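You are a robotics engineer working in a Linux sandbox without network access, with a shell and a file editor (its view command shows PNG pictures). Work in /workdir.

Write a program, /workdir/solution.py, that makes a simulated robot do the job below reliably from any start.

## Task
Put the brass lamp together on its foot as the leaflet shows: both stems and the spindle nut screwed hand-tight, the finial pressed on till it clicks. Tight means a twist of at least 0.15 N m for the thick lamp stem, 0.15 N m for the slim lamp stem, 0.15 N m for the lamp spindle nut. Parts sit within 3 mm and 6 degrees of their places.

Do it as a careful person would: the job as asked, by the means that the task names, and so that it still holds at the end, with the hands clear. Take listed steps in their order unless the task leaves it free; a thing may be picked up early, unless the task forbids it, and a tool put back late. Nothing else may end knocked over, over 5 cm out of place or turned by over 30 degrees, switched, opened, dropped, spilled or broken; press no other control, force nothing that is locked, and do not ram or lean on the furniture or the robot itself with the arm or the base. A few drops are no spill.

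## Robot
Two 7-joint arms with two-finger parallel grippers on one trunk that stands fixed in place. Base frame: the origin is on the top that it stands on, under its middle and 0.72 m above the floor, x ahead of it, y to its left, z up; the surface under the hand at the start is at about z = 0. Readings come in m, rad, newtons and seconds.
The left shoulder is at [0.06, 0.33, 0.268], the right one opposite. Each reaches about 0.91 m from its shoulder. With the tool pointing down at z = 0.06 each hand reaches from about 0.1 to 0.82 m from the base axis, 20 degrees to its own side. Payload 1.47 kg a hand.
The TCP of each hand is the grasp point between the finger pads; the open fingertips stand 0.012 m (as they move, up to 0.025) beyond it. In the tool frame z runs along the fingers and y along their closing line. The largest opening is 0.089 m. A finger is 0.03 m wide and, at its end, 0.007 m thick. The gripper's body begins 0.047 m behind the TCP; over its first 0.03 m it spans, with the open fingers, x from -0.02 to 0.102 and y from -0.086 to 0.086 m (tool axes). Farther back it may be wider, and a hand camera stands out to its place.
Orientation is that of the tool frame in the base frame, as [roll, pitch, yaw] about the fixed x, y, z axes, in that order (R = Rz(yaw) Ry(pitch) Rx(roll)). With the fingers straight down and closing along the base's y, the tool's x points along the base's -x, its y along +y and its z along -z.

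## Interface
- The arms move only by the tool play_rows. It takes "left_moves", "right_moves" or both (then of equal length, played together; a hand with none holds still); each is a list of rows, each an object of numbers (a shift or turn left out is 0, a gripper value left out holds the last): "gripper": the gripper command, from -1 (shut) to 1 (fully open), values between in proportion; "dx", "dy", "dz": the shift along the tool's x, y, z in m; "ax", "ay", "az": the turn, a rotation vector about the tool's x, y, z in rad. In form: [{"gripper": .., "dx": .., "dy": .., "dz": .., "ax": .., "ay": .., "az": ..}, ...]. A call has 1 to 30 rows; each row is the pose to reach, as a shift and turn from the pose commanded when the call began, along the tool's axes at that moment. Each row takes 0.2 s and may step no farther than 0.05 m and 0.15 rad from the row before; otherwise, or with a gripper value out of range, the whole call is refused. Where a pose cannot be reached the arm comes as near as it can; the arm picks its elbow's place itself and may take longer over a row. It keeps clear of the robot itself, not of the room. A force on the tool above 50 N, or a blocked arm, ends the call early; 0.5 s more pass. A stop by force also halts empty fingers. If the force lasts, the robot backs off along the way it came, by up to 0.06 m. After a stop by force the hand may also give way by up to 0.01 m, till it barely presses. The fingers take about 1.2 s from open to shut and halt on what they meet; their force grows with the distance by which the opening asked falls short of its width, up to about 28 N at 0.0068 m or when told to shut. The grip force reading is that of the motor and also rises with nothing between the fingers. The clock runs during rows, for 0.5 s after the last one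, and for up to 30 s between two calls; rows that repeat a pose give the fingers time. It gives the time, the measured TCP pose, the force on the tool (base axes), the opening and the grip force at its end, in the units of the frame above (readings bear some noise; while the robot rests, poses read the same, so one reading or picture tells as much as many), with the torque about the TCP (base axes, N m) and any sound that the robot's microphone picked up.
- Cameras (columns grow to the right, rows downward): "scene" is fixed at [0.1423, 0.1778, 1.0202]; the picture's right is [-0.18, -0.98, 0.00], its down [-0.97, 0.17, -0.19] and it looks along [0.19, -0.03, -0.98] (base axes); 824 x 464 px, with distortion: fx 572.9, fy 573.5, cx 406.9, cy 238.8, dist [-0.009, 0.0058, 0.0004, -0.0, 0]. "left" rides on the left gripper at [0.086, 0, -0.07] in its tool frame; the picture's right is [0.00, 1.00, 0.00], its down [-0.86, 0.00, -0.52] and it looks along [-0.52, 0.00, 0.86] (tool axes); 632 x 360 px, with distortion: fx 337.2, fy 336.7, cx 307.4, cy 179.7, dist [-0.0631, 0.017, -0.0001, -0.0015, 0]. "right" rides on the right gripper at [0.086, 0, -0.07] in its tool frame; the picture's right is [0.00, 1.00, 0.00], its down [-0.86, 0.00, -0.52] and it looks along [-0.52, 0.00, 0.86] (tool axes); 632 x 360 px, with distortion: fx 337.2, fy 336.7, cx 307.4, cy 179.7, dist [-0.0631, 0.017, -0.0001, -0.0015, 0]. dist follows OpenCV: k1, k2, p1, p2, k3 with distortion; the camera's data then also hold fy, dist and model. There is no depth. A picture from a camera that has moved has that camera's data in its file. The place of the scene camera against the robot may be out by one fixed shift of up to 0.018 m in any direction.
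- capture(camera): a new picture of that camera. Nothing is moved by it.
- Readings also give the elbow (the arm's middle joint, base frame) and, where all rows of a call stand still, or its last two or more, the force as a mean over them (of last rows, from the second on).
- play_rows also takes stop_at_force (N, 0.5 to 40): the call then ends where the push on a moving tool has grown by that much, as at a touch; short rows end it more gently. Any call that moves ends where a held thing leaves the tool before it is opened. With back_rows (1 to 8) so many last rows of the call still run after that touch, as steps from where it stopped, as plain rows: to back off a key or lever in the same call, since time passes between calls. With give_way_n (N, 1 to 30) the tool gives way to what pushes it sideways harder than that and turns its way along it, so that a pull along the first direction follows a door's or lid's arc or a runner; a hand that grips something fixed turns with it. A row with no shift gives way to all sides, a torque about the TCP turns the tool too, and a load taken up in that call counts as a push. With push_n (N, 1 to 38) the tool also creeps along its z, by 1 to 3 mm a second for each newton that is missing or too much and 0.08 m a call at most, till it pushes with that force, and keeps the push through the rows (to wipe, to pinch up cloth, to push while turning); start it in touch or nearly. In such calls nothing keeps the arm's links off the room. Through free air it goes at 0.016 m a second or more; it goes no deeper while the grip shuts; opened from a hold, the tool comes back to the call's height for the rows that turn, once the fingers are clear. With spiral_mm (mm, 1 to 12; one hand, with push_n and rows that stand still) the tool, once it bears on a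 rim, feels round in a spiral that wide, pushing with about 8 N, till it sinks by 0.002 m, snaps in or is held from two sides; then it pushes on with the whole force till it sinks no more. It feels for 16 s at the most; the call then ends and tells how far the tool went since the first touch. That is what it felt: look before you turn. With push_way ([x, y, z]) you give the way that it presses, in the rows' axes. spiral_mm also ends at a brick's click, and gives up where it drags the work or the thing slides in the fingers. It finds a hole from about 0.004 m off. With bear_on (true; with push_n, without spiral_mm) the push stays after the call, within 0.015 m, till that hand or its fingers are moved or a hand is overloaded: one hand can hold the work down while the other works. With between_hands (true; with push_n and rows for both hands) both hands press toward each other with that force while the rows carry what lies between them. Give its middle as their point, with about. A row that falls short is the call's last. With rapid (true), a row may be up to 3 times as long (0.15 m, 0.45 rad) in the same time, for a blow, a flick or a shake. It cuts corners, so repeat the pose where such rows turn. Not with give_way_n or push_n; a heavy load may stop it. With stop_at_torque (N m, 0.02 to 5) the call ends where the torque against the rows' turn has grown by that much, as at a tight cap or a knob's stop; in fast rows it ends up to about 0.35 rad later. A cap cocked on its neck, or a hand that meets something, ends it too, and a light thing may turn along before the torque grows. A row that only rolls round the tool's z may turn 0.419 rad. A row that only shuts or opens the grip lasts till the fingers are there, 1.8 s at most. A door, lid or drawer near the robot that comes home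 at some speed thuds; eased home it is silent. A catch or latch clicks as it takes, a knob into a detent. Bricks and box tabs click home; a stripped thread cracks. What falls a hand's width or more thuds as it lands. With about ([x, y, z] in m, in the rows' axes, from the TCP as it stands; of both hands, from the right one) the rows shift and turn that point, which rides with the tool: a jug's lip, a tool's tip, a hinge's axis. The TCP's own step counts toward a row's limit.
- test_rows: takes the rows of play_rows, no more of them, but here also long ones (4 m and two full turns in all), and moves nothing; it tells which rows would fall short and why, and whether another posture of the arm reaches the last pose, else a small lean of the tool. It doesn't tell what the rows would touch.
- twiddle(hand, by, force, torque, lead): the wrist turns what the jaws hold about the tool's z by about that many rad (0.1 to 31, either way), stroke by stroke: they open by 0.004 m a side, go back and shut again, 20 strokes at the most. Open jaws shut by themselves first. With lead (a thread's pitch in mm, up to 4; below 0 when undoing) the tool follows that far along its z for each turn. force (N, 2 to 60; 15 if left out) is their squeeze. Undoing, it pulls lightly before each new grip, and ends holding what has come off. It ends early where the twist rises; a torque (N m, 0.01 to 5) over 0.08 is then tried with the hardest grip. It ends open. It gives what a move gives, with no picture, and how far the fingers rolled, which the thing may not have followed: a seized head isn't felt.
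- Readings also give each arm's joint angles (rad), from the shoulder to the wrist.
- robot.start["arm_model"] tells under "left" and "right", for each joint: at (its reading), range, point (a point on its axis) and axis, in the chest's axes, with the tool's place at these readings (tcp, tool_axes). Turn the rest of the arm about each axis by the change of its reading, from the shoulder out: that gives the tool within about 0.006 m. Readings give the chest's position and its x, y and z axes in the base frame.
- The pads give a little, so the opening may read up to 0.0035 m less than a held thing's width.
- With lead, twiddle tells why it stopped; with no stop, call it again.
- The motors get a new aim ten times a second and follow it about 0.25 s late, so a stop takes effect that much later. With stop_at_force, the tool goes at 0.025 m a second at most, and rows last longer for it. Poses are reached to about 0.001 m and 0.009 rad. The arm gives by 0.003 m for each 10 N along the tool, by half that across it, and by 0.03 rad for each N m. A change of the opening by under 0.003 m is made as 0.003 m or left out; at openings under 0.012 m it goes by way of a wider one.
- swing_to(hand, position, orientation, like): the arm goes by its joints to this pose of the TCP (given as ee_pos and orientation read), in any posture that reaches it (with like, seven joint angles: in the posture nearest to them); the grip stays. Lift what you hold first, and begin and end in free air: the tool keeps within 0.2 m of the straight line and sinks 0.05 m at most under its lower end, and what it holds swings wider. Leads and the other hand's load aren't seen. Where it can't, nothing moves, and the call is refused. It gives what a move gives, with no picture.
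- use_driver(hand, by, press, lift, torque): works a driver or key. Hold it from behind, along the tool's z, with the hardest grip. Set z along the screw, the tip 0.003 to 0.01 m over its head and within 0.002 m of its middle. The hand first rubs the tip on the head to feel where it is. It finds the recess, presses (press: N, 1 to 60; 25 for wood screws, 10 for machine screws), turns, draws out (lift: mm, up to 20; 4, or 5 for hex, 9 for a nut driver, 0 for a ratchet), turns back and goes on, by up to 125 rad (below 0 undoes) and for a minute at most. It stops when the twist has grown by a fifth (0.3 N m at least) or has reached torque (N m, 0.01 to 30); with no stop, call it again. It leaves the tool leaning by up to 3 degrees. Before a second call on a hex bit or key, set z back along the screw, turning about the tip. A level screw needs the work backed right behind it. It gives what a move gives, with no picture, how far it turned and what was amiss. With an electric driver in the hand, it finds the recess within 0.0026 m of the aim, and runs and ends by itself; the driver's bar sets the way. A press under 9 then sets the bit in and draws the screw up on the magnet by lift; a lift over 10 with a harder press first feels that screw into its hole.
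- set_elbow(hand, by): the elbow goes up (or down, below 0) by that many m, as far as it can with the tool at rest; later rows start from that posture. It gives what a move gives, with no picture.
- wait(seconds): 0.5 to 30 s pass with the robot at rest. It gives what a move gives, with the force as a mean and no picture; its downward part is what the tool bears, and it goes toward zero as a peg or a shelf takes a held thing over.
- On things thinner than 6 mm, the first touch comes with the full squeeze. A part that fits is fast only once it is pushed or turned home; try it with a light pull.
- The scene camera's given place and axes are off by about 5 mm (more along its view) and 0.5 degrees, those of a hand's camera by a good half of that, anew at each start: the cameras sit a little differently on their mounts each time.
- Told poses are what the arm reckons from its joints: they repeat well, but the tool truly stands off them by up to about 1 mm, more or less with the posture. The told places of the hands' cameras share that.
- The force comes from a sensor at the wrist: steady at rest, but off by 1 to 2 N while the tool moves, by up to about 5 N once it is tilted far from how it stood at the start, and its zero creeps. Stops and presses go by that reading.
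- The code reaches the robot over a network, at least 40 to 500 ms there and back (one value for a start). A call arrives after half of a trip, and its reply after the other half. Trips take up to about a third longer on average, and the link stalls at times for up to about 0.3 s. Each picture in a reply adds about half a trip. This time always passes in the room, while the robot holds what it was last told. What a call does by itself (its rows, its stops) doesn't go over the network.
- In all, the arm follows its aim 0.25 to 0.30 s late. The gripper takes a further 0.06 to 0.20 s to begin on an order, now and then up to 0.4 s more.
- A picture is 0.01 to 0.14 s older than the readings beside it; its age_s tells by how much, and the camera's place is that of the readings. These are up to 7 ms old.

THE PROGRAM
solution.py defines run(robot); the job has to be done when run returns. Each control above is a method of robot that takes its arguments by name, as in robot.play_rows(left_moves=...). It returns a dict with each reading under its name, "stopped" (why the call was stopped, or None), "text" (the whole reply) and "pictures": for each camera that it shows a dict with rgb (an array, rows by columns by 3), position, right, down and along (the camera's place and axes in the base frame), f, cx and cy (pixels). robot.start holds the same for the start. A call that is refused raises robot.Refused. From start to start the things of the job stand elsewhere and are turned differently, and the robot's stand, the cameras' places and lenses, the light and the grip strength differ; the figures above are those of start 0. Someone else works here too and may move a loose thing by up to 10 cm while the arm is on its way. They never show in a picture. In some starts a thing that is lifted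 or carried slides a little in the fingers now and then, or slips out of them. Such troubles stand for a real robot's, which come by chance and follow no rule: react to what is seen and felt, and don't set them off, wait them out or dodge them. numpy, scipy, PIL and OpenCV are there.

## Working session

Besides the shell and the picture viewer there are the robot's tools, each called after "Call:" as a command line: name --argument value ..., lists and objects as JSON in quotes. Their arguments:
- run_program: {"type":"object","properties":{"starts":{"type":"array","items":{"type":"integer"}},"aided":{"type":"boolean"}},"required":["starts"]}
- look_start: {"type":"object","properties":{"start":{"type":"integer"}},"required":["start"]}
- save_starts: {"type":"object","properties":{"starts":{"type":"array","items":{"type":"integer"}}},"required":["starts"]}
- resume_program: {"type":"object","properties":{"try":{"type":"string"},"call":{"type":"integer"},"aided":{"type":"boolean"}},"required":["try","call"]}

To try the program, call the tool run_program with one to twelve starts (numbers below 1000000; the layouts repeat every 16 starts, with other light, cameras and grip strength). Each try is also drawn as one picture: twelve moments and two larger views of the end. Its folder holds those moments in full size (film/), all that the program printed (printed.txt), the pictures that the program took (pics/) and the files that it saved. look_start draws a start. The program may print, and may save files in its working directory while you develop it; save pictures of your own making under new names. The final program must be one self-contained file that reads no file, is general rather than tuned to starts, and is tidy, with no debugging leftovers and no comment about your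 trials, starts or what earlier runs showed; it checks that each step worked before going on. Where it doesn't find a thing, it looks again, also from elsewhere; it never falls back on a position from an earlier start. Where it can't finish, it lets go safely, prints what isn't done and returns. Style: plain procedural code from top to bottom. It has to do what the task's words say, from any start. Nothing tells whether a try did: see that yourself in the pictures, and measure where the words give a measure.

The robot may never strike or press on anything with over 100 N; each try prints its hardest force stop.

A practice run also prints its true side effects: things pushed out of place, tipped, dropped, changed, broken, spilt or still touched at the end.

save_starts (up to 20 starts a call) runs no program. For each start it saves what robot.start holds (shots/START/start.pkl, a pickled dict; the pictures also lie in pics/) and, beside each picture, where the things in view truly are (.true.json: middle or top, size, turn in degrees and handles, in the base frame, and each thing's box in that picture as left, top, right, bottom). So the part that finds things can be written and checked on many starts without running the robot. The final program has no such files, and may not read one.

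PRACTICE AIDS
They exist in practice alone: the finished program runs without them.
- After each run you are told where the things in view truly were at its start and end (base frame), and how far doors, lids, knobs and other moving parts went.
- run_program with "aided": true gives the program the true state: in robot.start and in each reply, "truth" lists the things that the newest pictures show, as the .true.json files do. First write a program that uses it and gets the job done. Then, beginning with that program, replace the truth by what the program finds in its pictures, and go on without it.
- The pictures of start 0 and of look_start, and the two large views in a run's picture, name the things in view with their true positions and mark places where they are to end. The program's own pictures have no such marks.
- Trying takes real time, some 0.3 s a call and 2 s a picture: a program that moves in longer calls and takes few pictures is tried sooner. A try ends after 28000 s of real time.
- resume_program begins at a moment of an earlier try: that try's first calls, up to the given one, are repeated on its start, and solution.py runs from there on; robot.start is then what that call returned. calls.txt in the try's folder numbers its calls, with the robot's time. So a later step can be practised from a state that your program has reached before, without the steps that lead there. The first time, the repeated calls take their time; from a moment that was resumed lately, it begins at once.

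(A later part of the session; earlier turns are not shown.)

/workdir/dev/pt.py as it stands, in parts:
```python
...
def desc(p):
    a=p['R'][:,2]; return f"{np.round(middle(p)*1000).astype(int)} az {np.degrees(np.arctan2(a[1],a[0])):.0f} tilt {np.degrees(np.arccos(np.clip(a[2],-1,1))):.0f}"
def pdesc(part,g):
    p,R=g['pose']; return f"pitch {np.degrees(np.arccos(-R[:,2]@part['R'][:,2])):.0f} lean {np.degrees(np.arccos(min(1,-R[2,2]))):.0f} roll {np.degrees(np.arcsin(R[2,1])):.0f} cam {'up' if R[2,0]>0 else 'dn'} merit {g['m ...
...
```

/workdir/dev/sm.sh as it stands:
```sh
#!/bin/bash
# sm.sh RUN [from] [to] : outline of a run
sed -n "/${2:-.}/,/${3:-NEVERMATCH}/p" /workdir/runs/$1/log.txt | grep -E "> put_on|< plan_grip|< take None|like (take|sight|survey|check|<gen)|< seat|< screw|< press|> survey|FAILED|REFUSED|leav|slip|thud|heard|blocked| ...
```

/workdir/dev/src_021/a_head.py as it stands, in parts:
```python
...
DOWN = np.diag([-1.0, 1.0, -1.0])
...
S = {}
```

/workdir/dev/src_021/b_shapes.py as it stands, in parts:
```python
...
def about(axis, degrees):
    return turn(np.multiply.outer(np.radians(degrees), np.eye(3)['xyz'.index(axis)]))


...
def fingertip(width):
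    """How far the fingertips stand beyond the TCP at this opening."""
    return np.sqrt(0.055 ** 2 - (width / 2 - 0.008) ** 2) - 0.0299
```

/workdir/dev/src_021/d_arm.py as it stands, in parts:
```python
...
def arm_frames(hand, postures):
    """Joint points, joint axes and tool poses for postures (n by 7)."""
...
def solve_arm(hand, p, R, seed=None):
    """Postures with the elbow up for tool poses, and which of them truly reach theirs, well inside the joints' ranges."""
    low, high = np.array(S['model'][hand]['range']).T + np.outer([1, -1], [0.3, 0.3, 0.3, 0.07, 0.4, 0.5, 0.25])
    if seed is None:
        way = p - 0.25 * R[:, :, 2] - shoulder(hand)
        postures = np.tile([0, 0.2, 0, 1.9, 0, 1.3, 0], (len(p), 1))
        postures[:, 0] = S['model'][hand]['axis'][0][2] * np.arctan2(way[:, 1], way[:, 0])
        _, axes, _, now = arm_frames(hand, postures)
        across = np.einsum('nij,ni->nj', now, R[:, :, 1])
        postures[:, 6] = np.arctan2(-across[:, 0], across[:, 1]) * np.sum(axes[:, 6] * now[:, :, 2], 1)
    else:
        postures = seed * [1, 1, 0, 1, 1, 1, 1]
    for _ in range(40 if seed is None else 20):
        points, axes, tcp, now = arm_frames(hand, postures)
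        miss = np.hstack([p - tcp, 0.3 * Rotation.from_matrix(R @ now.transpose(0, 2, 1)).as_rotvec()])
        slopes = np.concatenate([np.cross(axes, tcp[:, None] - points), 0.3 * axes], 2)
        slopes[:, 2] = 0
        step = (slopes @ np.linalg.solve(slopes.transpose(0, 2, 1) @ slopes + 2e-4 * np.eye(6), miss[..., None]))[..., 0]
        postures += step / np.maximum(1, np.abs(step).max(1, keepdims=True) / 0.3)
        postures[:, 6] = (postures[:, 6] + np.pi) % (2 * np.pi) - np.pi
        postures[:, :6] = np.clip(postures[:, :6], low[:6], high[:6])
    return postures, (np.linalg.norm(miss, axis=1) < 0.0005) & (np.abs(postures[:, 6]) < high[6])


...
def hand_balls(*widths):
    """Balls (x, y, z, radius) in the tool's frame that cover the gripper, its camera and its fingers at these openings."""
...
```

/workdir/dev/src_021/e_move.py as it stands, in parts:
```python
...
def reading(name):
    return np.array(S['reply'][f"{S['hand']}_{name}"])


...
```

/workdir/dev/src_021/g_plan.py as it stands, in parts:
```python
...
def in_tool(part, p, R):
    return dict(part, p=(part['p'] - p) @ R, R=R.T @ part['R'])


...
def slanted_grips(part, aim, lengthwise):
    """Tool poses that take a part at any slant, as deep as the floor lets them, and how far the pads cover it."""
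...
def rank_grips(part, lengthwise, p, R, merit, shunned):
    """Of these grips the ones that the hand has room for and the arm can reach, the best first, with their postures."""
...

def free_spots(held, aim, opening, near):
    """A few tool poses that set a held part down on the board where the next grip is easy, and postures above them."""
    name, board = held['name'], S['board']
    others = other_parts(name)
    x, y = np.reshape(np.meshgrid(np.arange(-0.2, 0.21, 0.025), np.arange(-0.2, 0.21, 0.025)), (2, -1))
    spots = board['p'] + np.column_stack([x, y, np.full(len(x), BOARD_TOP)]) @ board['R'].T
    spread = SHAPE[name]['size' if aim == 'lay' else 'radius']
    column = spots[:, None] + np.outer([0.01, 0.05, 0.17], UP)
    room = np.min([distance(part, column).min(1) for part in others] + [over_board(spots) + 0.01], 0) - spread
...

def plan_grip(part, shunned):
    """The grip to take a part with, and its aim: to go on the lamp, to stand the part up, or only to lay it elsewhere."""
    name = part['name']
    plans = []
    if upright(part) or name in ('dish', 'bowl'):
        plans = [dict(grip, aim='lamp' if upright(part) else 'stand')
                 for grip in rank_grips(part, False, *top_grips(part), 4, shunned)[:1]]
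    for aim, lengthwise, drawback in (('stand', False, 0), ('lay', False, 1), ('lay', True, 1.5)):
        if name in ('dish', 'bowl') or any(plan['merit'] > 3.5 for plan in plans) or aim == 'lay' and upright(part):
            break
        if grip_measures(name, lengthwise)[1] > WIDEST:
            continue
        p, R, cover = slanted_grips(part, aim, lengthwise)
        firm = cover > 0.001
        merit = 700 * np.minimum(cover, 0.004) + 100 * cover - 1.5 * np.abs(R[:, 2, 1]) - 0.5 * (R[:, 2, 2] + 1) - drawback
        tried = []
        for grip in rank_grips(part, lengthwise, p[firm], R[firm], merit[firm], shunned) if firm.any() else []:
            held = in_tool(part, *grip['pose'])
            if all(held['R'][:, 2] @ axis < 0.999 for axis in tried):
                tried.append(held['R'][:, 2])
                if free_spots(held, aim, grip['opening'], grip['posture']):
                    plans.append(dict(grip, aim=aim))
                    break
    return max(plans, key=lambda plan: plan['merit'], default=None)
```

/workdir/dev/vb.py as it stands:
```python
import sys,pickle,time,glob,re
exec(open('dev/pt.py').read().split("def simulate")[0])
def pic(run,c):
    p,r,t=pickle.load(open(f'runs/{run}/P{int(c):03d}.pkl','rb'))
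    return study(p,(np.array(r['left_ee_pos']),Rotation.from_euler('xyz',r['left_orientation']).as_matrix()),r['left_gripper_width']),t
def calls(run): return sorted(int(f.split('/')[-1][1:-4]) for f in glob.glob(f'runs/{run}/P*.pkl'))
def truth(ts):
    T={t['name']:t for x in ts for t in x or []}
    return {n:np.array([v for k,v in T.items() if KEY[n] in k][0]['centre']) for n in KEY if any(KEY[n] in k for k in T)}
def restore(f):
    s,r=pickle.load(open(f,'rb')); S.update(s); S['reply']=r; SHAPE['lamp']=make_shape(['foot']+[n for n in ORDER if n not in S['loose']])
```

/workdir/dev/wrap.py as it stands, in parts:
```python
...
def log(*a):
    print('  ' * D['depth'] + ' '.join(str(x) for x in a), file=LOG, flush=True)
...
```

```bash
cd /workdir && grep -l "mine to" runs/*/printed.txt | head; grep -h "mine to" runs/*/printed.txt | cut -c1-420 | head -24
```

```text
runs/015_start7/printed.txt
0 0 180 ok dq 0.57 dt 3.8 off 0.03 q [0. | mine to 0.24 | left hand would fall short: row 10, 11, 12, 13, 14, 15, 16, 17, 18, 19, 20, 21 (row 10: joint 4 at its end (1 is at the shoulder); short by 0.01 m and 0.0 rad; no clear posture reaches the last pose from here)
0 0 90 ok dq 1.54 dt 3.0 off 0.02 q [0. | mine to 0.24 | left hand would fall short: row 10, 11, 12, 13, 14, 15, 16, 17, 18, 19, 20, 21 (row 10: joint 4 at its end (1 is at the shoulder); short by 0.01 m and 0.0 rad; no clear posture reaches the last pose from here)
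0 0 25 ok dq 1.14 dt 2.5 off 0.02 q [0. | mine to 0.24 | left hand would fall short: row 10, 11, 12, 13, 14, 15, 16, 17, 18, 19, 20, 21 (row 10: joint 4 at its end (1 is at the shoulder); short by 0.01 m and 0.0 rad; no clear posture reaches the last pose from here)
15 0 180 ok dq 2.69 dt 4.3 off 0.03 q [0. | mine to 0.17 | left hand would fall short: row 17, 18, 19, 20, 21 (row 17: joint 4 at its end (1 is at the shoulder); short by 0.01 m and 0.0 rad; no clear posture reaches the last pose from here)
15 0 90 ok dq 1.56 dt 3.0 off 0.01 q [0. | mine to 0.17 | left hand would fall short: row 14, 15, 16, 17, 18, 19, 20, 21 (row 14: joint 4 at its end (1 is at the shoulder); short by 0.01 m and 0.0 rad; no clear posture reaches the last pose from here)
15 0 25 ok dq 1.13 dt 2.6 off 0.01 q [0. | mine to 0.17 | left hand would fall short: row 14, 15, 16, 17, 18, 19, 20, 21 (row 14: joint 4 at its end (1 is at the shoulder); short by 0.008 m and 0.0 rad; no clear posture reaches the last pose from here)
30 0 180 ok dq 2.69 dt 4.3 off 0.03 q [0. | mine to 0.1 | left hand would fall short: row 19, 20, 21 (row 19: the arm would meet the robot's body; short by 0.006 m and 0.0 rad; no clear posture reaches the last pose from here)
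30 0 90 ok dq 1.56 dt 3.0 off 0.04 q [0. | mine to 0.1 | left hand would fall short: row 15, 16, 17, 18, 19, 20, 21 (row 15: the arm would meet the robot's body; short by 0.011 m and 0.0 rad; no clear posture reaches the last pose from here)
30 0 25 ok dq 1.13 dt 2.5 off 0.08 q [1. | mine to 0.1 | left hand would fall short: row 17, 18, 19, 20, 21 (row 17: the arm would meet the robot's body; short by 0.01 m and 0.0 rad; no clear posture reaches the last pose from here)
45 0 180 ok dq 2.69 dt 4.4 off 0.02 q [0. | mine to 0.06 | left hand would fall short: row 19, 20, 21 (row 19: the arm would meet the robot's body; short by 0.009 m and 0.0 rad; no clear posture reaches the last pose from here)
45 0 90 ok dq 1.56 dt 3.0 off 0.07 q [0. | mine to 0.06 | left hand would fall short: row 15, 16, 17, 18, 19, 20, 21 (row 15: the arm would meet the robot's body; short by 0.004 m and 0.0 rad; no clear posture reaches the last pose from here)
45 0 25 ok dq 1.14 dt 2.5 off 0.13 q [0. | mine to 0.06 | left hand would fall short: row 17, 18, 19, 20, 21 (row 17: the arm would meet the robot's body; short by 0.007 m and 0.0 rad; no clear posture reaches the last pose from here)
20 30 180 ok dq 3.13 dt 4.8 off 0.09 q [1. | mine to 0.11 | left hand would fall short: row 20, 21 (row 20: joint 4 at its end (1 is at the shoulder); short by 0.011 m and 0.0 rad; no clear posture reaches the last pose from here)
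20 30 90 ok dq 1.56 dt 3.0 off 0.01 q [1. | mine to 0.11 | left hand would fall short: row 14, 15, 16, 17, 18, 19, 20, 21 (row 14: the arm would meet the robot's body; short by 0.004 m and 0.0 rad; no clear posture reaches the last pose from here)
20 30 25 ok dq 1.12 dt 2.6 off 0.06 q [1. | mine to 0.11 | left hand would fall short: row 17, 18, 19, 20, 21 (row 17: the arm would meet the robot's body; short by 0.009 m and 0.0 rad; no clear posture reaches the last pose from here)
0 30 180 ok dq 2.93 dt 4.5 off 0.04 q [1. | mine to 0.18 | left hand would fall short: row 15, 16, 17, 18, 19, 20, 21 (row 15: the arm would meet the robot's body; short by 0.01 m and 0.0 rad; no clear posture reaches the last pose from here)
0 30 90 ok dq 1.56 dt 3.1 off 0.01 q [1. | mine to 0.18 | left hand would fall short: row 13, 14, 15, 16, 17, 18, 19, 20, 21 (row 13: the arm would meet the robot's body; short by 0.011 m and 0.0 rad; no clear posture reaches the last pose from here)
0 30 25 ok dq 1.13 dt 2.5 off 0.00 q [1. | mine to 0.18 | left hand would fall short: row 14, 15, 16, 17, 18, 19, 20, 21 (row 14: the arm would meet the robot's body; short by 0.004 m and 0.0 rad; no clear posture reaches the last pose from here)
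```

```bash
cd /workdir && for r in runs/021_*; do echo "== ${r#runs/021_start}"; grep -E "left the tool|thud|< take None|< seat False|< sight_lamp False|FAILED|REFUSED|blocked" $r/log.txt | sed -E 's/^ +//' | cut -c1-170 | uniq -c | head -12; done | head -120
```

```text
== 128
      1 105 swing_to REFUSED it found no way there; nothing moved
      1 213 swing_to REFUSED it found no way there; nothing moved
== 129
      1 < take None
== 131
      1 < take None
== 132
      5 go FAILED
     16 < take None
== 133
      1 287 t722 swing_to [481.6 176.9 198.2] F 8.1 1.1 4.1 Tz -0.03 w16.3/0.0 q [0.5, -0.2, -0.1, 2.4, -0.2, 0.7, -2.2] stopped: the held thing left the tool
      1 go FAILED
      1 335 t797 7xdz-40 stop_at_force=15 [391.8 72.8 81.1] F -0.1 -0.4 -0.8 Tz 0.0 w16.8/0.1 STOP 7: the held thing left the tool
      1 < take None
      1 413 t1063 7xdx-13,dz-38 stop_at_force=15 [416.2 258.4 76.6] F -0.1 -0.6 -0.6 Tz 0.0 w18.0/0.0 STOP 7: the held thing left the tool
      1 < take None
== 135
      1 < take None
      1 252 swing_to REFUSED it found no way there; nothing moved
== 136
      1 196 swing_to REFUSED it found no way there; nothing moved
      1 < take None
== 137
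      1 < take None
      1 343 swing_to REFUSED it found no way there; nothing moved
      1 345 swing_to REFUSED it found no way there; nothing moved
      1 go FAILED
      1 364 swing_to REFUSED it found no way there; nothing moved
      1 366 swing_to REFUSED it found no way there; nothing moved
      1 go FAILED
      1 385 swing_to REFUSED it found no way there; nothing moved
      1 387 swing_to REFUSED it found no way there; nothing moved
      1 go FAILED
      1 406 swing_to REFUSED it found no way there; nothing moved
      1 408 swing_to REFUSED it found no way there; nothing moved
== 139
      1 < take None
      1 234 t548 7xdx-4.5,dy2.1,dz-40 stop_at_force=15 [145.7 24.0 74.4] F 0.7 -0.2 0.4 Tz 0.0 w16.8/0.0 STOP 7: the held thing left the tool
      1 < take None
      6 go FAILED
      1 481 swing_to REFUSED it found no way there; nothing moved
== 140
== 141
== 142
      1 61 t114 7xdx-21,dy0.94,dz-34 stop_at_force=15 [153.3 252.5 76.8] F 0.4 -0.1 0.8 Tz -0.01 w32.0/0.1 STOP 7: the held thing left the tool
      1 < take None
      1 217 swing_to REFUSED it found no way there; nothing moved
      1 291 t705 7xdz-40 stop_at_force=15 [374.0 40.9 68.9] F -0.1 -0.2 0.1 Tz 0.02 w72.0/0.1 STOP 7: the held thing left the tool
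      1 < take None
      1 go FAILED
      1 < take None
      1 go FAILED
      1 < take None
      1 go FAILED
      1 < take None
      1 go FAILED
```

```bash
cd /workdir && for r in runs/021_*; do echo -n "${r#runs/021_start}: "; grep -E "> put_on|< take |> survey" $r/log.txt | sed -E 's/^ +//; s/> put_on (....).*/|\1/; s/< take (None|lamp|stand|lay).*/\1/; s/> survey/SV/' | tr '\n' ' ' | cut -c1-330; echo; done; python3 dev/seats.py 021 | cut -c1-220 | head -40
```

```text
128: SV lay |dish lamp |thic stand lamp |bead stand lamp |coll lamp |slim stand lamp |bowl lamp > put_on nut stand lamp |fini lay stand lamp 

129: SV |dish lamp |thic stand lamp |bead stand lamp |coll None SV stand lamp |slim lay stand lamp |bowl lamp > put_on nut stand lamp |fini lay stand lamp 

131: SV |dish lamp |thic stand lamp |bead stand lamp |coll lamp |slim stand lamp |bowl lamp > put_on nut None SV stand lamp |fini stand lamp 

132: SV |dish lamp |thic stand lamp |bead stand lamp |coll lamp |slim None SV None SV None SV None SV None SV None SV None SV None SV None SV None SV None SV None SV None SV None SV None SV None 

133: SV |dish lamp |thic stand lamp |bead stand lamp |coll lamp |slim stand lamp |bowl lamp > put_on nut lay stand SV stand None SV lamp |fini None SV lay lay lay lay lay lay lay lay lay lay lay lay lay lay lay 

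135: SV |dish lamp |thic stand lamp |bead None SV lay lamp |coll lamp |slim lay stand lamp |bowl lamp > put_on nut stand lamp |fini stand lamp 

136: SV |dish lamp |thic stand lamp |bead stand lamp |coll lamp |slim stand lamp |bowl lamp > put_on nut lay stand None SV lamp |fini lay stand lamp 

137: SV |dish lamp |thic stand lamp |bead stand lamp |coll None SV lamp |slim lay stand lamp |bowl lamp > put_on nut lay stand stand stand stand stand stand stand stand stand stand stand stand stand stand stand 

139: SV |dish lamp |thic stand lamp |bead stand lamp |coll lamp |slim None SV None SV lay stand lamp |bowl lamp > put_on nut lay stand lay stand lamp |fini stand lamp 

140: SV |dish lamp |thic stand lamp |bead stand lamp |coll lamp |slim stand lamp |bowl lamp > put_on nut stand lamp |fini lay stand lamp 

141: SV |dish lamp |thic lay stand stand lamp |bead stand lamp |coll lamp |slim lay stand lamp |bowl lamp > put_on nut stand lamp |fini stand lamp 

142: SV None SV |dish lamp |thic stand lamp |bead stand lamp |coll lamp |slim lay stand lamp |bowl None SV lamp > put_on nut None None None None None None None None None None None None None None None None 
Traceback (most recent call last):
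  File "/workdir/dev/seats.py", line 21, in <module>
    if l.startswith('< tighten'): rows[name][-1]+=f' n{n} Tz{tz} h{h}'
                                                             ^^
NameError: name 'tz' is not defined. Did you mean: 'tl'?
```

```bash
cd /workdir && sed -n '/^ *27[0-9] /,/^ *29[3-9] /p' runs/021_start133/log.txt | sed -E 's/^ +//' | cut -c1-210 | head -42; echo; dev/sm.sh 021_start133 "put_on nut" "put_on finial"
```

```text
270 t694 swing_to [374.2 98.2 77.3] F 0.0 -0.4 -1.9 Tz -0.01 w24.8/27.4 q [0.6, 0.1, -0.0, 2.4, 0.1, 0.8, 0.5]
271 t696 7xdx5.5,dz31 stop_at_force=4 [374.0 97.2 46.9] F 0.0 -0.6 -1.4 Tz -0.01 w24.8/27.5
272 t699 21xdx3.5,dz20 stop_at_force=3 [374.4 97.2 37.9] F 0.1 -0.5 -0.1 Tz -0.01 w24.8/27.4 STOP 12: force
273 t700 1xgripper-0.15 [374.4 97.2 37.9] F -0.1 -0.6 -0.2 Tz -0.01 w37.9/0.0
274 t702 4xdz-50 [383.3 97.4 87.9] F 0.1 -0.5 -0.5 Tz -0.02 w37.9/0.1
< set_down None
> take nut
< plan_grip stand merit 4.9 w 24 lean 18 roll 0 pitch 72 of nut mid [367.3 97.4 20.7] az 180 tilt 90.5
275 t703 1xgripper-0.15 [383.1 97.2 87.6] F 0.1 -0.4 -0.4 Tz -0.02 w37.9/0.1
276 t706 swing_to [343.5 96.5 95.3] F 0.3 -0.1 -0.9 Tz 0.0 w37.9/0.0 q [0.7, -0.2, 0.0, 2.8, -0.6, 0.4, -1.9]
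278 capture 36
like take 0.96 nut mid [367.5 96.7 20.7] az 179 tilt 90.5 truth [366.0 98.0 22.0] tilt 90
279 t709 1xdx-0.55,dz15 stop_at_force=8 [349.0 97.2 81.3] F 0.3 -0.4 -0.3 Tz 0.02 w37.9/0.1
280 t711 8xdy-0.79,dz39 stop_at_force=5 [361.4 96.1 44.6] F 0.1 -0.6 -0.4 Tz 0.02 w37.9/0.1
281 t713 7xdy0.57,dz6.3 stop_at_force=3 [363.3 96.6 38.2] F -0.2 -0.7 -0.6 Tz 0.03 w37.9/0.1
282 t715 1xgripper-0.55 [363.1 96.8 38.6] F 0.1 -0.8 -0.4 Tz 0.03 w24.8/16.2
283 t716 1xgripper-0.64 [363.1 96.8 38.6] F 0.0 -0.6 -0.5 Tz 0.02 w24.8/27.4
284 t718 7xdx-13,dz-38 stop_at_force=15 [363.0 97.1 78.0] F 0.1 -0.7 -1.8 Tz 0.02 w24.8/27.7
< take stand merit 4.9 w 24 lean 18 roll 0
> set_down
286 capture 37
like held_as_seen 0.70 nut mid [366.9 96.9 59.6] az 179 tilt 90.4 truth [365.0 98.0 60.0] tilt 90
< held_as_seen base [-17.5 0.0 24.6] axis [ 0.951 -0.005 -0.311] -> base [-17.5 0.0 24.6] axis [ 0.951 -0.005 -0.311]
287 t722 swing_to [481.6 176.9 198.2] F 8.1 1.1 4.1 Tz -0.03 w16.3/0.0 q [0.5, -0.2, -0.1, 2.4, -0.2, 0.7, -2.2] stopped: the held thing left the tool
go FAILED
< set_down None
> take nut
288 t724 1xgripper1 [485.7 166.9 213.7] F 0.2 -0.5 -0.9 Tz 0.01 w88.8/0.1
289 t728 swing_to [440.7 340.0 313.6] F 0.2 -0.5 -0.4 Tz 0.01 w88.8/0.1 q [0.0, -0.5, 0.0, 2.4, -0.1, 1.1, 0.4]
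291 capture 38
292 t731 swing_to [440.0 103.3 313.4] F -0.6 -0.7 -0.7 Tz 0.01 w88.8/0.0 q [0.5, -0.3, 0.0, 2.2, -0.1, 1.0, 0.2]
294 capture 39

> put_on nut
plan lay merit 4.1 w 24 p 100  [173.6 177.7 20.5] az 139 tilt 92.1
take 0.90 nut mid [174.3 177.3 20.5] az 139 tilt 92.1 truth [173.0 180.0 21.0] tilt 93
plan stand merit 4.9 w 24 p 72  [367.3 97.4 20.7] az 180 tilt 90.5
take 0.96 nut mid [367.5 96.7 20.7] az 179 tilt 90.5 truth [366.0 98.0 22.0] tilt 90
go FAILED
> survey
survey 0.92 finial mid [416.7 255.6 21.4] az 127 tilt 90.1 truth [416.0 257.0 22.0] tilt 90
plan stand merit 4.8 w 24 p 72  [467.2 137.0 20.7] az -163 tilt 90.3
take 0.96 nut mid [467.7 137.9 20.7] az -164 tilt 90.3 truth [466.0 139.0 22.0] tilt 90
plan lamp merit 5.8 w 24 p 0  [392.4 72.9 29.0] az 0 tilt 0.0
take 0.78 nut mid [392.0 72.7 29.0] az 0 tilt 0.0 truth [392.0 74.0 29.0] tilt 0
< take None
> survey
survey 0.92 finial mid [416.7 255.6 21.4] az 127 tilt 90.1 truth [416.0 257.0 22.0] tilt 90
plan lamp merit 5.8 w 24 p 0  [392.6 71.5 29.0] az 0 tilt 0.0
take 0.81 nut mid [392.5 72.6 29.0] az 0 tilt 0.0 truth [391.0 73.0 29.0] tilt 0
sight_lamp 0.79 lamp mid [300.2 223.2 102.8] az 0 tilt 0.0 truth [300.0 225.0 34.0] tilt 0
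< seat True gap 7.0 truth [301.0 223.0 211.0] tilt 0
< screw_on True
> put_on finial
```

```bash
cd /workdir && dev/sm.sh 021_start139 "put_on slim" "put_on finial" | grep -v "^survey"; echo; dev/sm.sh 021_start141 "put_on thick" "put_on bead"; echo;  dev/sm.sh 021_start136 "put_on nut" "put_on finial"| grep -v "^survey"
```

```text
> put_on slim
plan lay merit 3.9 w 25 p 140  [158.7 34.8 15.1] az -137 tilt 103.0
take 0.88 slim mid [158.4 35.8 15.1] az -135 tilt 103.0 truth [160.0 38.0 16.0] tilt 103
< take None
> survey
plan lay merit 3.9 w 25 p 110  [159.8 36.2 15.4] az -135 tilt 103.6
take 0.93 slim mid [160.5 37.0 15.4] az -135 tilt 103.6 truth [160.0 38.0 16.0] tilt 103
< take None
> survey
go FAILED
go FAILED
go FAILED
go FAILED
go FAILED
plan lay merit 3.1 w 57 p 90  [156.7 41.3 15.9] az -131 tilt 105.7
take 0.90 slim mid [156.4 42.4 15.9] az -131 tilt 105.7 truth [157.0 43.0 16.0] tilt 104
plan stand merit 5.1 w 25 p 72  [392.1 350.0 23.0] az 20 tilt 90.0
take 0.92 slim mid [391.9 357.1 23.0] az 20 tilt 90.0 truth [389.0 358.0 22.0] tilt 91
plan lamp merit 5.8 w 25 p 0  [342.3 99.4 37.5] az 0 tilt 0.0
take 0.92 slim mid [342.7 100.8 37.5] az 0 tilt 0.0 truth [342.0 102.0 38.0] tilt 0
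sight_lamp 0.84 lamp mid [299.3 224.1 77.0] az 0 tilt 0.0 truth [300.0 226.0 34.0] tilt 0
< seat True gap 4.9 truth [300.0 226.0 169.0] tilt 0
< screw_on True
> put_on bowl
plan lamp merit 5.8 w 80 p 0  [455.8 109.8 18.0] az 0 tilt 0.0
take 0.93 bowl mid [455.0 109.1 18.0] az 0 tilt 0.0 truth [455.0 107.0 18.0] tilt 0
sight_lamp 0.79 lamp mid [299.2 224.2 101.2] az 0 tilt 0.0 truth [300.0 226.0 34.0] tilt 0
< seat True gap -0.1 truth [301.0 223.0 188.0] tilt 0
> put_on nut
plan lay merit 4.2 w 24 p 90  [256.2 128.5 21.0] az 67 tilt 89.8
take 0.93 nut mid [255.5 128.2 21.0] az 67 tilt 89.8 truth [256.0 130.0 22.0] tilt 90
plan stand merit 4.8 w 24 p 72  [417.1 348.9 21.0] az 140 tilt 89.8
take 0.96 nut mid [413.3 346.2 21.0] az 140 tilt 89.8 truth [413.0 348.0 22.0] tilt 90
go FAILED
plan lay merit 4.2 w 24 p 90  [416.1 348.9 20.8] az 140 tilt 90.1
take 0.93 nut mid [415.8 348.1 20.8] az 140 tilt 90.1 truth [416.0 350.0 22.0] tilt 90
plan stand merit 3.5 w 24 p 56  [416.7 348.8 20.5] az 160 tilt 90.0
take 0.96 nut mid [418.3 349.8 20.5] az 160 tilt 90.0 truth [417.0 352.0 22.0] tilt 90
plan lamp merit 5.7 w 24 p 0  [416.9 123.8 29.0] az 0 tilt 0.0
take 0.86 nut mid [418.8 124.8 29.0] az 0 tilt 0.0 truth [419.0 126.0 29.0] tilt 0
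sight_lamp 0.79 lamp mid [299.4 224.3 102.8] az 0 tilt 0.0 truth [300.0 226.0 34.0] tilt 0
< seat True gap 6.8 truth [300.0 225.0 211.0] tilt 0
< screw_on True
> put_on finial

> put_on thick
plan lay merit 4.0 w 32 p 100  [347.4 -29.6 24.4] az -40 tilt 90.6
take 0.89 thick mid [349.5 -25.9 24.4] az -40 tilt 90.6 truth [351.0 -26.0 25.0] tilt 90
plan stand merit 5.0 w 32 p 72  [415.8 298.5 24.8] az 140 tilt 90.1
take 0.71 thick mid [412.1 300.9 24.8] az 140 tilt 90.1 truth [414.0 301.0 23.0] tilt 96
plan stand merit 5.1 w 32 p 72  [414.6 299.3 24.8] az 140 tilt 92.2
take 0.77 thick mid [415.7 298.4 24.8] az 140 tilt 92.2 truth [418.0 298.0 23.0] tilt 96
plan lamp merit 5.8 w 32 p 0  [465.9 324.2 57.0] az 0 tilt 0.0
take 0.69 thick mid [465.0 322.6 57.0] az 0 tilt 0.0 truth [466.0 323.0 57.0] tilt 0
sight_lamp 0.94 lamp mid [300.6 174.1 33.5] az 0 tilt 0.0 truth [302.0 175.0 34.0] tilt 0
< seat True gap 4.5 truth [305.0 175.0 102.0] tilt 0
< screw_on True
> put_on bead

> put_on nut
plan lay merit 2.1 w 40 p 90  [152.7 184.8 13.6] az -150 tilt 111.3
take 0.60 nut mid [151.2 185.8 13.6] az -144 tilt 111.3 truth [153.0 186.0 14.0] tilt 117
plan stand merit 4.8 w 24 p 72  [440.7 124.8 21.3] az -60 tilt 90.1
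take 0.92 nut mid [438.5 124.9 21.3] az -57 tilt 90.1 truth [441.0 124.0 22.0] tilt 90
plan lamp merit 5.8 w 24 p 0  [389.8 99.8 29.0] az 0 tilt 0.0
take 0.00 nut mid [389.8 99.8 29.0] az 0 tilt 0.0 truth [334.0 61.0 29.0] tilt 0
< take None
> survey
plan lamp merit 5.8 w 24 p 0  [333.2 60.4 29.0] az 0 tilt 0.0
take 0.79 nut mid [333.3 60.0 29.0] az 0 tilt 0.0 truth [334.0 61.0 29.0] tilt 0
sight_lamp 0.79 lamp mid [295.4 224.9 102.8] az 0 tilt 0.0 truth [297.0 225.0 34.0] tilt 0
< seat True gap 8.2 truth [295.0 225.0 211.0] tilt 0
< screw_on True
> put_on finial
```

```bash
cd /workdir && ls runs/021_start128 | grep -v pkl; grep -n -m3 swing runs/021_start128/calls.txt | cut -c1-400; cat dev/sw.py | head -40; cat src/b_shapes.py
```

```text
calls.txt
film
film.png
log.txt
pics
printed.txt
solution.py
1:1 3.5 s swing_to
2:2 6.8 s swing_to
5:5 9.9 s swing_to
import sys,pickle,glob
exec(''.join(open(f).read() for f in sorted(glob.glob('src/[a-g]_*.py'))))
np.set_printoptions(precision=2,suppress=True,linewidth=200)
s,r=pickle.load(open(sys.argv[1],'rb')); S.update(s); S['reply']=r; SHAPE['lamp']=make_shape(['foot']+[n for n in ORDER if n not in S['loose']])
Q=[reading('joint angles')]+[np.array(eval(a)) for a in sys.argv[2:]]
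for a,b in zip(Q,Q[1:]):
    q=np.linspace(a,b,12); J,_,p,R=arm_frames('left',q); L=[S['parts']['lamp']]; B=hand_balls(0.04)
    print('hand',np.round((distance(L[0],placed(B,p,R))-B[:,3]).min(1)*1e3),'arm',np.round(arm_clearance(q,L)*1e3))


# ---------------------------------------------------------------- shapes

def turn(vector):
    return Rotation.from_rotvec(vector).as_matrix()


def about(axis, degrees):
    return turn(np.multiply.outer(np.radians(degrees), np.eye(3)['xyz'.index(axis)]))


def make_shape(names):
    """Measures of a stack of turned parts, and the signed distance to it on a grid of height and radius."""
    bases = np.cumsum([0] + [SHOULDER_MM[name] for name in names])
    outlines = [np.add(OUTLINE_MM[name], (base, 0)) / 1000 for name, base in zip(names, bases)]
    height, radius = np.vstack(outlines).max(0)
    grid = np.stack(np.meshgrid(np.arange(-RIM, height + RIM, CELL), np.arange(0, radius + RIM, CELL)), -1)
    fields = []
    for outline in outlines:
        corners = np.vstack([outline[0] * (1, 0), outline, outline[-1] * (1, 0)])
        field = np.full(grid.shape[:2], np.inf)
        for a, b in zip(corners, corners[1:]):
            share = np.clip((grid - a) @ (b - a) / ((b - a) @ (b - a)), 0, 1)
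            field = np.minimum(field, np.linalg.norm(grid - a - share[..., None] * (b - a), axis=-1))
        fields.append(np.where(grid[..., 1] < np.interp(grid[..., 0], *outline.T, left=0, right=0), -field, field))
    return {'field': np.float32(np.min(fields, 0)), 'height': height, 'radius': radius, 'shoulder': bases[-1] / 1000,
            'outline': np.vstack([outline[outline[:, 1] > 0.004] for outline in outlines[:-1]] + outlines[-1:]),
            'stud': max([outline[-1, 0] for outline in outlines if outline[-1, 1] < 0.004], default=0),
            'waist': outlines[0][outlines[0][:, 1] == radius, 0].mean(), 'size': np.hypot(height / 2, 1.2 * radius)}


SHAPE = {name: make_shape([name]) for name in ORDER}


def middle(part):
    return part['p'] + part['R'][:, 2] * SHAPE[part['name']]['height'] / 2


def distance(part, points):
    """Signed distance from a part to points (rows by columns by 3)."""
    x, y, z = np.moveaxis(((points - part['p']) @ part['R']).astype(np.float32), -1, 0)
    radius = np.sqrt(x * x + y * y)
    if part['name'] == 'bowl':
        off_spout = (np.arctan2(y, x) + np.pi / 5) % (2 * np.pi / 5) - np.pi / 5
        radius = radius / (1 + SPOUT_GROWTH * np.exp(-(off_spout / SPOUT_ANGLE) ** 2))
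    shape = SHAPE[part['name']]
    near = cv2.remap(shape['field'], (z + RIM) / CELL, radius / CELL, cv2.INTER_LINEAR, borderMode=cv2.BORDER_REPLICATE)
    half = float(shape['height']) / 2
    return np.maximum(near, np.maximum(radius - float(shape['radius']), np.abs(z - half) - half))


def ray_gaps(part, eye, rays):
    """By how much each ray from the eye misses a part (below 0 where it hits)."""
    if not len(rays):
        return np.zeros(0)
    size = SHAPE[part['name']]['size']
    depth = rays @ (middle(part) - eye)
    for span, count in ((size, 41), (size / 20, 13)):
        depths = depth[:, None] + np.linspace(-span, span, count)
        gaps = distance(part, eye + depths[..., None] * rays[:, None])
        depth = depths[np.arange(len(rays)), gaps.argmin(1)]
    return gaps.min(1)


def upright(part):
    return part['R'][2, 2] > 0.9999


def fingertip(width):
    """How far the fingertips stand beyond the TCP at this opening."""
    return np.sqrt(0.055 ** 2 - (width / 2 - 0.008) ** 2) - 0.0299
```

```bash
cd /workdir && cat > dev/g3.py <<'E'
exec(open('dev/vb.py').read())
np.set_printoptions(precision=2,suppress=True,linewidth=220)
rows=[]
for run in sorted(glob.glob('runs/021_*')):
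    restore(sorted(glob.glob(run+'/S*_put_on.pkl'))[0])
    T={int(l.split()[0]):float(l.split()[1]) for l in open(run+'/calls.txt') if l[0].isdigit()}
    prev=None
    for l in open(run+'/log.txt'):
        m=re.match(r'\s*(\d+) t\d+ swing_to .* q (\[.*?\])',l)
        if m:
            c=int(m[1]); q=np.array(eval(m[2]))
            if prev is not None and c>2:
                Q=np.linspace(prev[1],q,30); _,_,p,R=arm_frames('left',Q)
                d=p[-1]-p[0]; s=np.clip((p-p[0])@d/max(d@d,1e-9),0,1); dev=np.linalg.norm(p-p[0]-s[:,None]*d,axis=1).max(); sink=min(p[0,2],p[-1,2])-p[:,2].min()
                rows.append((run[-3:],c,dev,sink,np.abs(q-prev[1]).max(),T[c]-T[c-1],prev[0]==c-1,np.linalg.norm(np.diff(p,axis=0),axis=1).sum()))
            prev=(c,q)
        elif re.match(r'\s*\d+ t\d+ (\d+x(?!gripper)|twiddle)',l): prev=None
print(len(rows),'max dev',max(r[2] for r in rows),'max sink',max(r[3] for r in rows))
for r in sorted(rows,key=lambda r:-r[2])[:8]+sorted(rows,key=lambda r:-r[3])[:8]: print(r[0],r[1],np.array(r[2:],float))
print('consecutive')
A=np.array([r[2:] for r in rows if r[6]],float); A=A[np.argsort(A[:,2])]
print(A[::max(1,len(A)//40)][:,[2,3,5]].T)
E
python3 dev/g3.py
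```

```text
Traceback (most recent call last):
  File "/workdir/dev/g3.py", line 15, in <module>
    rows.append((run[-3:],c,dev,sink,np.abs(q-prev[1]).max(),T[c]-T[c-1],prev[0]==c-1,np.linalg.norm(np.diff(p,axis=0),axis=1).sum()))
                                                             ~^^^
KeyError: 418
```

```bash
cd /workdir && tail -3 runs/021_start128/calls.txt; sed -i 's/T\[c\]-T\[c-1\]/T.get(c,0)-T.get(c-1,0)/' dev/g3.py && python3 dev/g3.py
```

```text
414 1123.4 s wait
415 1123.6 s capture
416 1125.2 s swing_to
596 max dev 0.08867552947901801 max sink 0.012116275217404854
128 341 [0.09 0.   0.9  0.2  1.   0.54]
139 50 [0.09 0.   1.2  5.1  0.   0.49]
141 55 [0.09 0.   1.1  2.3  0.   0.48]
139 65 [0.08 0.   1.2  2.2  0.   0.5 ]
132 207 [0.08 0.   1.1  2.1  0.   0.49]
139 216 [0.08 0.   1.9  5.5  0.   0.43]
139 250 [0.08 0.   1.9  4.9  0.   0.43]
136 47 [0.08 0.   1.2  2.6  0.   0.47]
136 44 [0.02 0.01 0.6  5.6  0.   0.37]
140 93 [0.02 0.01 0.9  2.7  1.   0.07]
133 45 [0.01 0.01 0.7  1.7  0.   0.09]
128 378 [0.06 0.01 1.3  0.2  1.   0.18]
132 51 [0.04 0.01 0.5  2.2  1.   0.39]
129 448 [0.06 0.01 1.3  2.4  1.   0.18]
131 356 [0.06 0.01 1.2  2.2  1.   0.2 ]
129 26 [ 0.02  0.01  1.1  10.    0.    0.19]
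consecutive
[[0.1  0.2  0.2  0.3  0.3  0.4  0.4  0.5  0.5  0.5  0.5  0.6  0.6  0.6  0.6  0.7  0.7  0.7  0.7  0.7  0.8  0.8  0.9  0.9  0.9  0.9  1.   1.   1.   1.   1.   1.1  1.1  1.1  1.2  1.3  1.3  1.4  1.4  1.4  1.5  1.5  2.2 ]
 [1.   1.2  1.   1.1  0.2  1.5  1.4  1.4  1.5  2.   1.5  1.9  2.4  1.1  1.1  1.6  1.6  1.5  2.5  1.6  1.7  1.7  0.2  1.9  2.7  0.2  1.9  2.   2.   2.   2.2  2.4  2.2  2.1  2.3  2.4  0.2  2.5  2.1  2.5  2.7  2.1  2.1 ]
 [0.07 0.05 0.07 0.06 0.11 0.17 0.12 0.17 0.17 0.26 0.17 0.25 0.31 0.44 0.39 0.22 0.28 0.26 0.39 0.18 0.26 0.4  0.15 0.37 0.07 0.31 0.13 0.39 0.4  0.45 0.32 0.38 0.32 0.23 0.49 0.3  0.18 0.2  0.35 0.39 0.22 0.38 0.36]]
```

```bash
cd /workdir && cat >> dev/g3.py <<'E'
print('top dq',np.array(sorted([r[4] for r in rows])[-25:]))
E
python3 dev/g3.py | tail -2; for s in 128 135 136 139 142; do grep -B2 -A3 REFUSED runs/021_start$s/log.txt | grep swing | sed -E 's/^ +//; s/ F .* q/ q/' ; echo; done
```

```text
 [0.07 0.05 0.07 0.06 0.11 0.17 0.12 0.17 0.17 0.26 0.17 0.25 0.31 0.44 0.39 0.22 0.28 0.26 0.39 0.18 0.26 0.4  0.15 0.37 0.07 0.31 0.13 0.39 0.4  0.45 0.32 0.38 0.32 0.23 0.49 0.3  0.18 0.2  0.35 0.39 0.22 0.38 0.36]]
top dq [1.8 1.8 1.8 1.8 1.8 1.8 1.9 1.9 1.9 1.9 1.9 1.9 1.9 2.  2.  2.  2.1 2.2 2.2 2.3 2.5 2.6 2.9 3.6 3.6]
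105 swing_to REFUSED it found no way there; nothing moved
106 t201 swing_to [270.3 -36.3 424.1] q [1.0, -0.4, 0.1, 1.9, 0.0, 1.4, 0.4]
107 t205 swing_to [361.0 87.9 79.6] q [1.2, 0.6, -0.0, 2.0, -0.9, 1.6, 2.7]
213 swing_to REFUSED it found no way there; nothing moved
214 t504 swing_to [243.0 -50.9 424.9] q [1.1, -0.3, 0.0, 1.9, 0.0, 1.4, 1.3]
215 t507 swing_to [335.4 13.8 97.7] q [1.3, 0.7, -0.0, 1.8, -0.8, 1.7, 2.7]

252 swing_to REFUSED it found no way there; nothing moved
253 t579 swing_to [474.3 243.8 424.5] q [0.2, -0.3, 0.0, 1.9, 0.0, 1.4, 0.5]
254 t583 swing_to [471.1 459.3 93.6] q [0.2, 0.5, -0.0, 2.1, -1.1, 1.5, 2.7]

196 swing_to REFUSED it found no way there; nothing moved
197 t450 swing_to [206.6 -66.4 424.3] q [1.2, -0.3, 0.0, 1.9, 0.0, 1.4, 1.4]
198 t452 swing_to [357.7 61.4 98.5] q [1.2, 0.6, -0.0, 1.9, -0.8, 1.7, 2.7]

481 swing_to REFUSED it found no way there; nothing moved
482 t1200 swing_to [479.8 282.9 424.4] q [0.1, -0.3, -0.0, 1.9, -0.0, 1.4, -1.4]
483 t1202 swing_to [445.4 70.1 73.2] q [0.1, 0.5, 0.0, 2.2, 1.4, 1.3, -2.7]

216 t470 swing_to [476.4 261.0 424.9] q [0.2, -0.4, 0.0, 1.9, 0.0, 1.4, 1.0]
217 swing_to REFUSED it found no way there; nothing moved
218 t472 swing_to [423.1 322.7 127.1] q [0.1, -0.4, -0.0, 2.9, 0.8, 0.2, 2.1]
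219 t474 swing_to [423.2 322.5 76.7] q [0.2, -0.1, 0.0, 2.8, 1.7, 0.1, 1.3]
```

```bash
cd /workdir && cat > dev/g4.py <<'E'
exec(open('dev/vb.py').read())
np.set_printoptions(precision=2,suppress=True,linewidth=220)
import inspect
src=open('src/g_plan.py').read()
exec(src[src.index('def free_spots'):src.index('def plan_grip')].replace('[:20:5]','').replace('def free_spots','def all_spots'))
for f in ('021_start137/S339_set_down','021_start133/S%s'%sorted(glob.glob('runs/021_start133/S*_take.pkl'))[-1].split('/S')[-1][:-4]):
    restore(f'runs/{f}.pkl'); print(f,{n:desc(p) for n,p in S['parts'].items()},S['board']['p'],S['board']['half'])
    name='nut' if S['held'] else 'finial'
    for pitch in (72,64,56,48,40):
        R=about('y',pitch)@DOWN
        for flip in (0,180):
            R=about('y',pitch)@about('z',flip)@DOWN
            part={'name':name,'p':np.zeros(3),'R':np.eye(3)}
            p=np.array([0,0,0.016])+R@[0,0,0.011-fingertip(0.025)]; p[2]+=max(0.0022-(hand_balls(0.025)[hand_balls(0.025)[:,3]==0,:3]@R[2]+p[2]).min(),0)
            sp=all_spots(in_tool(part,p,R),'stand',0.04,reading('joint angles'))
            print(pitch,flip,len(sp),[(np.int32(s['pose'][0][:2]*1000).tolist(),np.round(s['posture'][[4,6]],1).tolist()) for s in sp[:20:5]])
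    if not S['held']:
        part=S['parts'][name]; p,R,cover=slanted_grips(part,'stand',False); firm=cover>0.001
        G=rank_grips(part,False,p[firm],R[firm],(700*np.minimum(cover,0.004)+100*cover-1.5*np.abs(R[:,2,1])-0.5*(R[:,2,2]+1))[firm],[])
        print(firm.sum(),len(G)); [print(pdesc(part,g),g['posture']) for g in G[:200:15]]
E
python3 dev/g4.py
```

```text
021_start137/S339_set_down {'lamp': '[302 227 103] az 0 tilt 0', 'finial': '[480 271  21] az -10 tilt 90'} [0.34 0.23 0.  ] [0.17 0.22]
72 0 0 []
72 180 0 []
64 0 102 [([352, 84], [0.8, -2.7]), ([445, 88], [1.3, -2.6]), ([374, 86], [1.0, -2.7]), ([424, 61], [1.1, -2.6])]
64 180 0 []
56 0 215 [([376, 83], [0.8, -2.6]), ([328, 79], [0.6, -2.7]), ([353, 104], [0.5, -2.8]), ([401, 83], [0.7, -2.6])]
56 180 0 []
48 0 294 [([377, 104], [0.5, -2.7]), ([425, 107], [0.7, -2.6]), ([448, 134], [0.8, -2.5]), ([402, 104], [0.5, -2.7])]
48 180 0 []
40 0 422 [([401, 129], [0.4, -2.7]), ([426, 79], [0.4, -2.6]), ([424, 156], [0.5, -2.6]), ([424, 106], [0.6, -2.5])]
40 180 435 [([401, 122], [0.1, 0.1]), ([401, 104], [0.4, 0.5]), ([376, 79], [0.5, 0.5]), ([326, 76], [0.4, 0.4])]
021_start133/S674_take {'lamp': '[301 221 117] az 0 tilt 0', 'finial': '[417 348  23] az 140 tilt 90'} [0.34 0.22 0.  ] [0.17 0.22]
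72 0 9 [([444, 86], [1.4, -2.7]), ([469, 86], [1.3, -2.7])]
72 180 0 []
64 0 118 [([398, 83], [1.0, -2.7]), ([469, 85], [1.3, -2.6]), ([410, 137], [-1.0, 2.7]), ([423, 58], [1.1, -2.6])]
64 180 0 []
56 0 216 [([447, 182], [0.8, -2.6]), ([447, 132], [0.9, -2.6]), ([444, 109], [1.2, -2.6]), ([333, 90], [-1.0, 2.7])]
56 180 0 []
48 0 329 [([443, 133], [1.1, -2.5]), ([424, 254], [0.5, -2.8]), ([447, 181], [0.8, -2.6]), ([351, 76], [0.5, -2.7])]
48 180 0 []
40 0 481 [([446, 230], [0.6, -2.5]), ([423, 128], [0.6, -2.6]), ([375, 76], [0.5, -2.6]), ([448, 228], [0.4, -2.7])]
40 180 570 [([375, 369], [-0.2, -0.2]), ([400, 344], [-0.2, -0.2]), ([446, 290], [-0.4, -0.5]), ([443, 214], [-0.5, -0.5])]
296 128
pitch 72 lean 18 roll 0 cam up merit 5.1 w 26 [-0.16 -0.28  0.    2.83  0.58  0.45 -1.36]
pitch 72 lean 19 roll 5 cam up merit 4.8 w 26 [-0.22 -0.23  0.    2.75  0.59  0.58 -1.39]
pitch 72 lean 21 roll 10 cam up merit 4.1 w 26 [-0.28 -0.17  0.    2.67  0.59  0.69 -1.41]
pitch 64 lean 26 roll -0 cam dn merit 3.9 w 26 [-0.21 -0.31  0.    2.87  0.92  0.46  1.42]
pitch 56 lean 35 roll -5 cam up merit 2.9 w 26 [-0.23 -0.35  0.    2.94  1.33  0.43 -2.16]
pitch 64 lean 28 roll 10 cam up merit 2.4 w 26 [-0.35 -0.19  0.    2.72  0.81  0.69 -1.67]
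pitch 56 lean 34 roll 0 cam up merit 1.2 w 26 [-0.31 -0.3   0.    2.89  1.21  0.54 -2.07]
pitch 56 lean 35 roll 5 cam dn merit -3.0 w 26 [-0.23 -0.35  0.    2.94  1.33  0.43  0.98]
pitch 48 lean 43 roll -5 cam up merit -3.7 w 26 [-0.38 -0.31  0.    2.94  1.51  0.6  -2.46]
```

```bash
cd /workdir && python3 - <<'E'
import re
p='src/d_arm.py'; s=open(p).read()
s=s.replace("[0.3, 0.3, 0.3, 0.07, 0.4, 0.5, 0.25]","[0.3, 0.3, 0.3, 0.07, 0.4, 0.5, 0.13]")
open(p,'w').write(s)
E
python3 dev/g4.py | cut -c1-170 | grep -E "^(72|64) 0"
```

```text
72 0 21 [([256, 76], [0.5, -2.9]), ([255, 80], [0.7, -2.8]), ([407, 142], [-1.3, 2.8]), ([436, 189], [-1.1, 2.8])]
64 0 188 [([255, 76], [0.5, -2.9]), ([304, 80], [0.6, -2.8]), ([445, 88], [1.3, -2.6]), ([304, 55], [0.7, -2.7])]
72 0 35 [([444, 86], [1.4, -2.7]), ([398, 84], [1.1, -2.7]), ([398, 134], [1.0, -2.7]), ([406, 139], [-1.3, 2.8])]
64 0 210 [([398, 83], [1.0, -2.7]), ([469, 85], [1.3, -2.6]), ([398, 362], [-0.6, 2.8]), ([429, 73], [-2.1, 2.8])]
```

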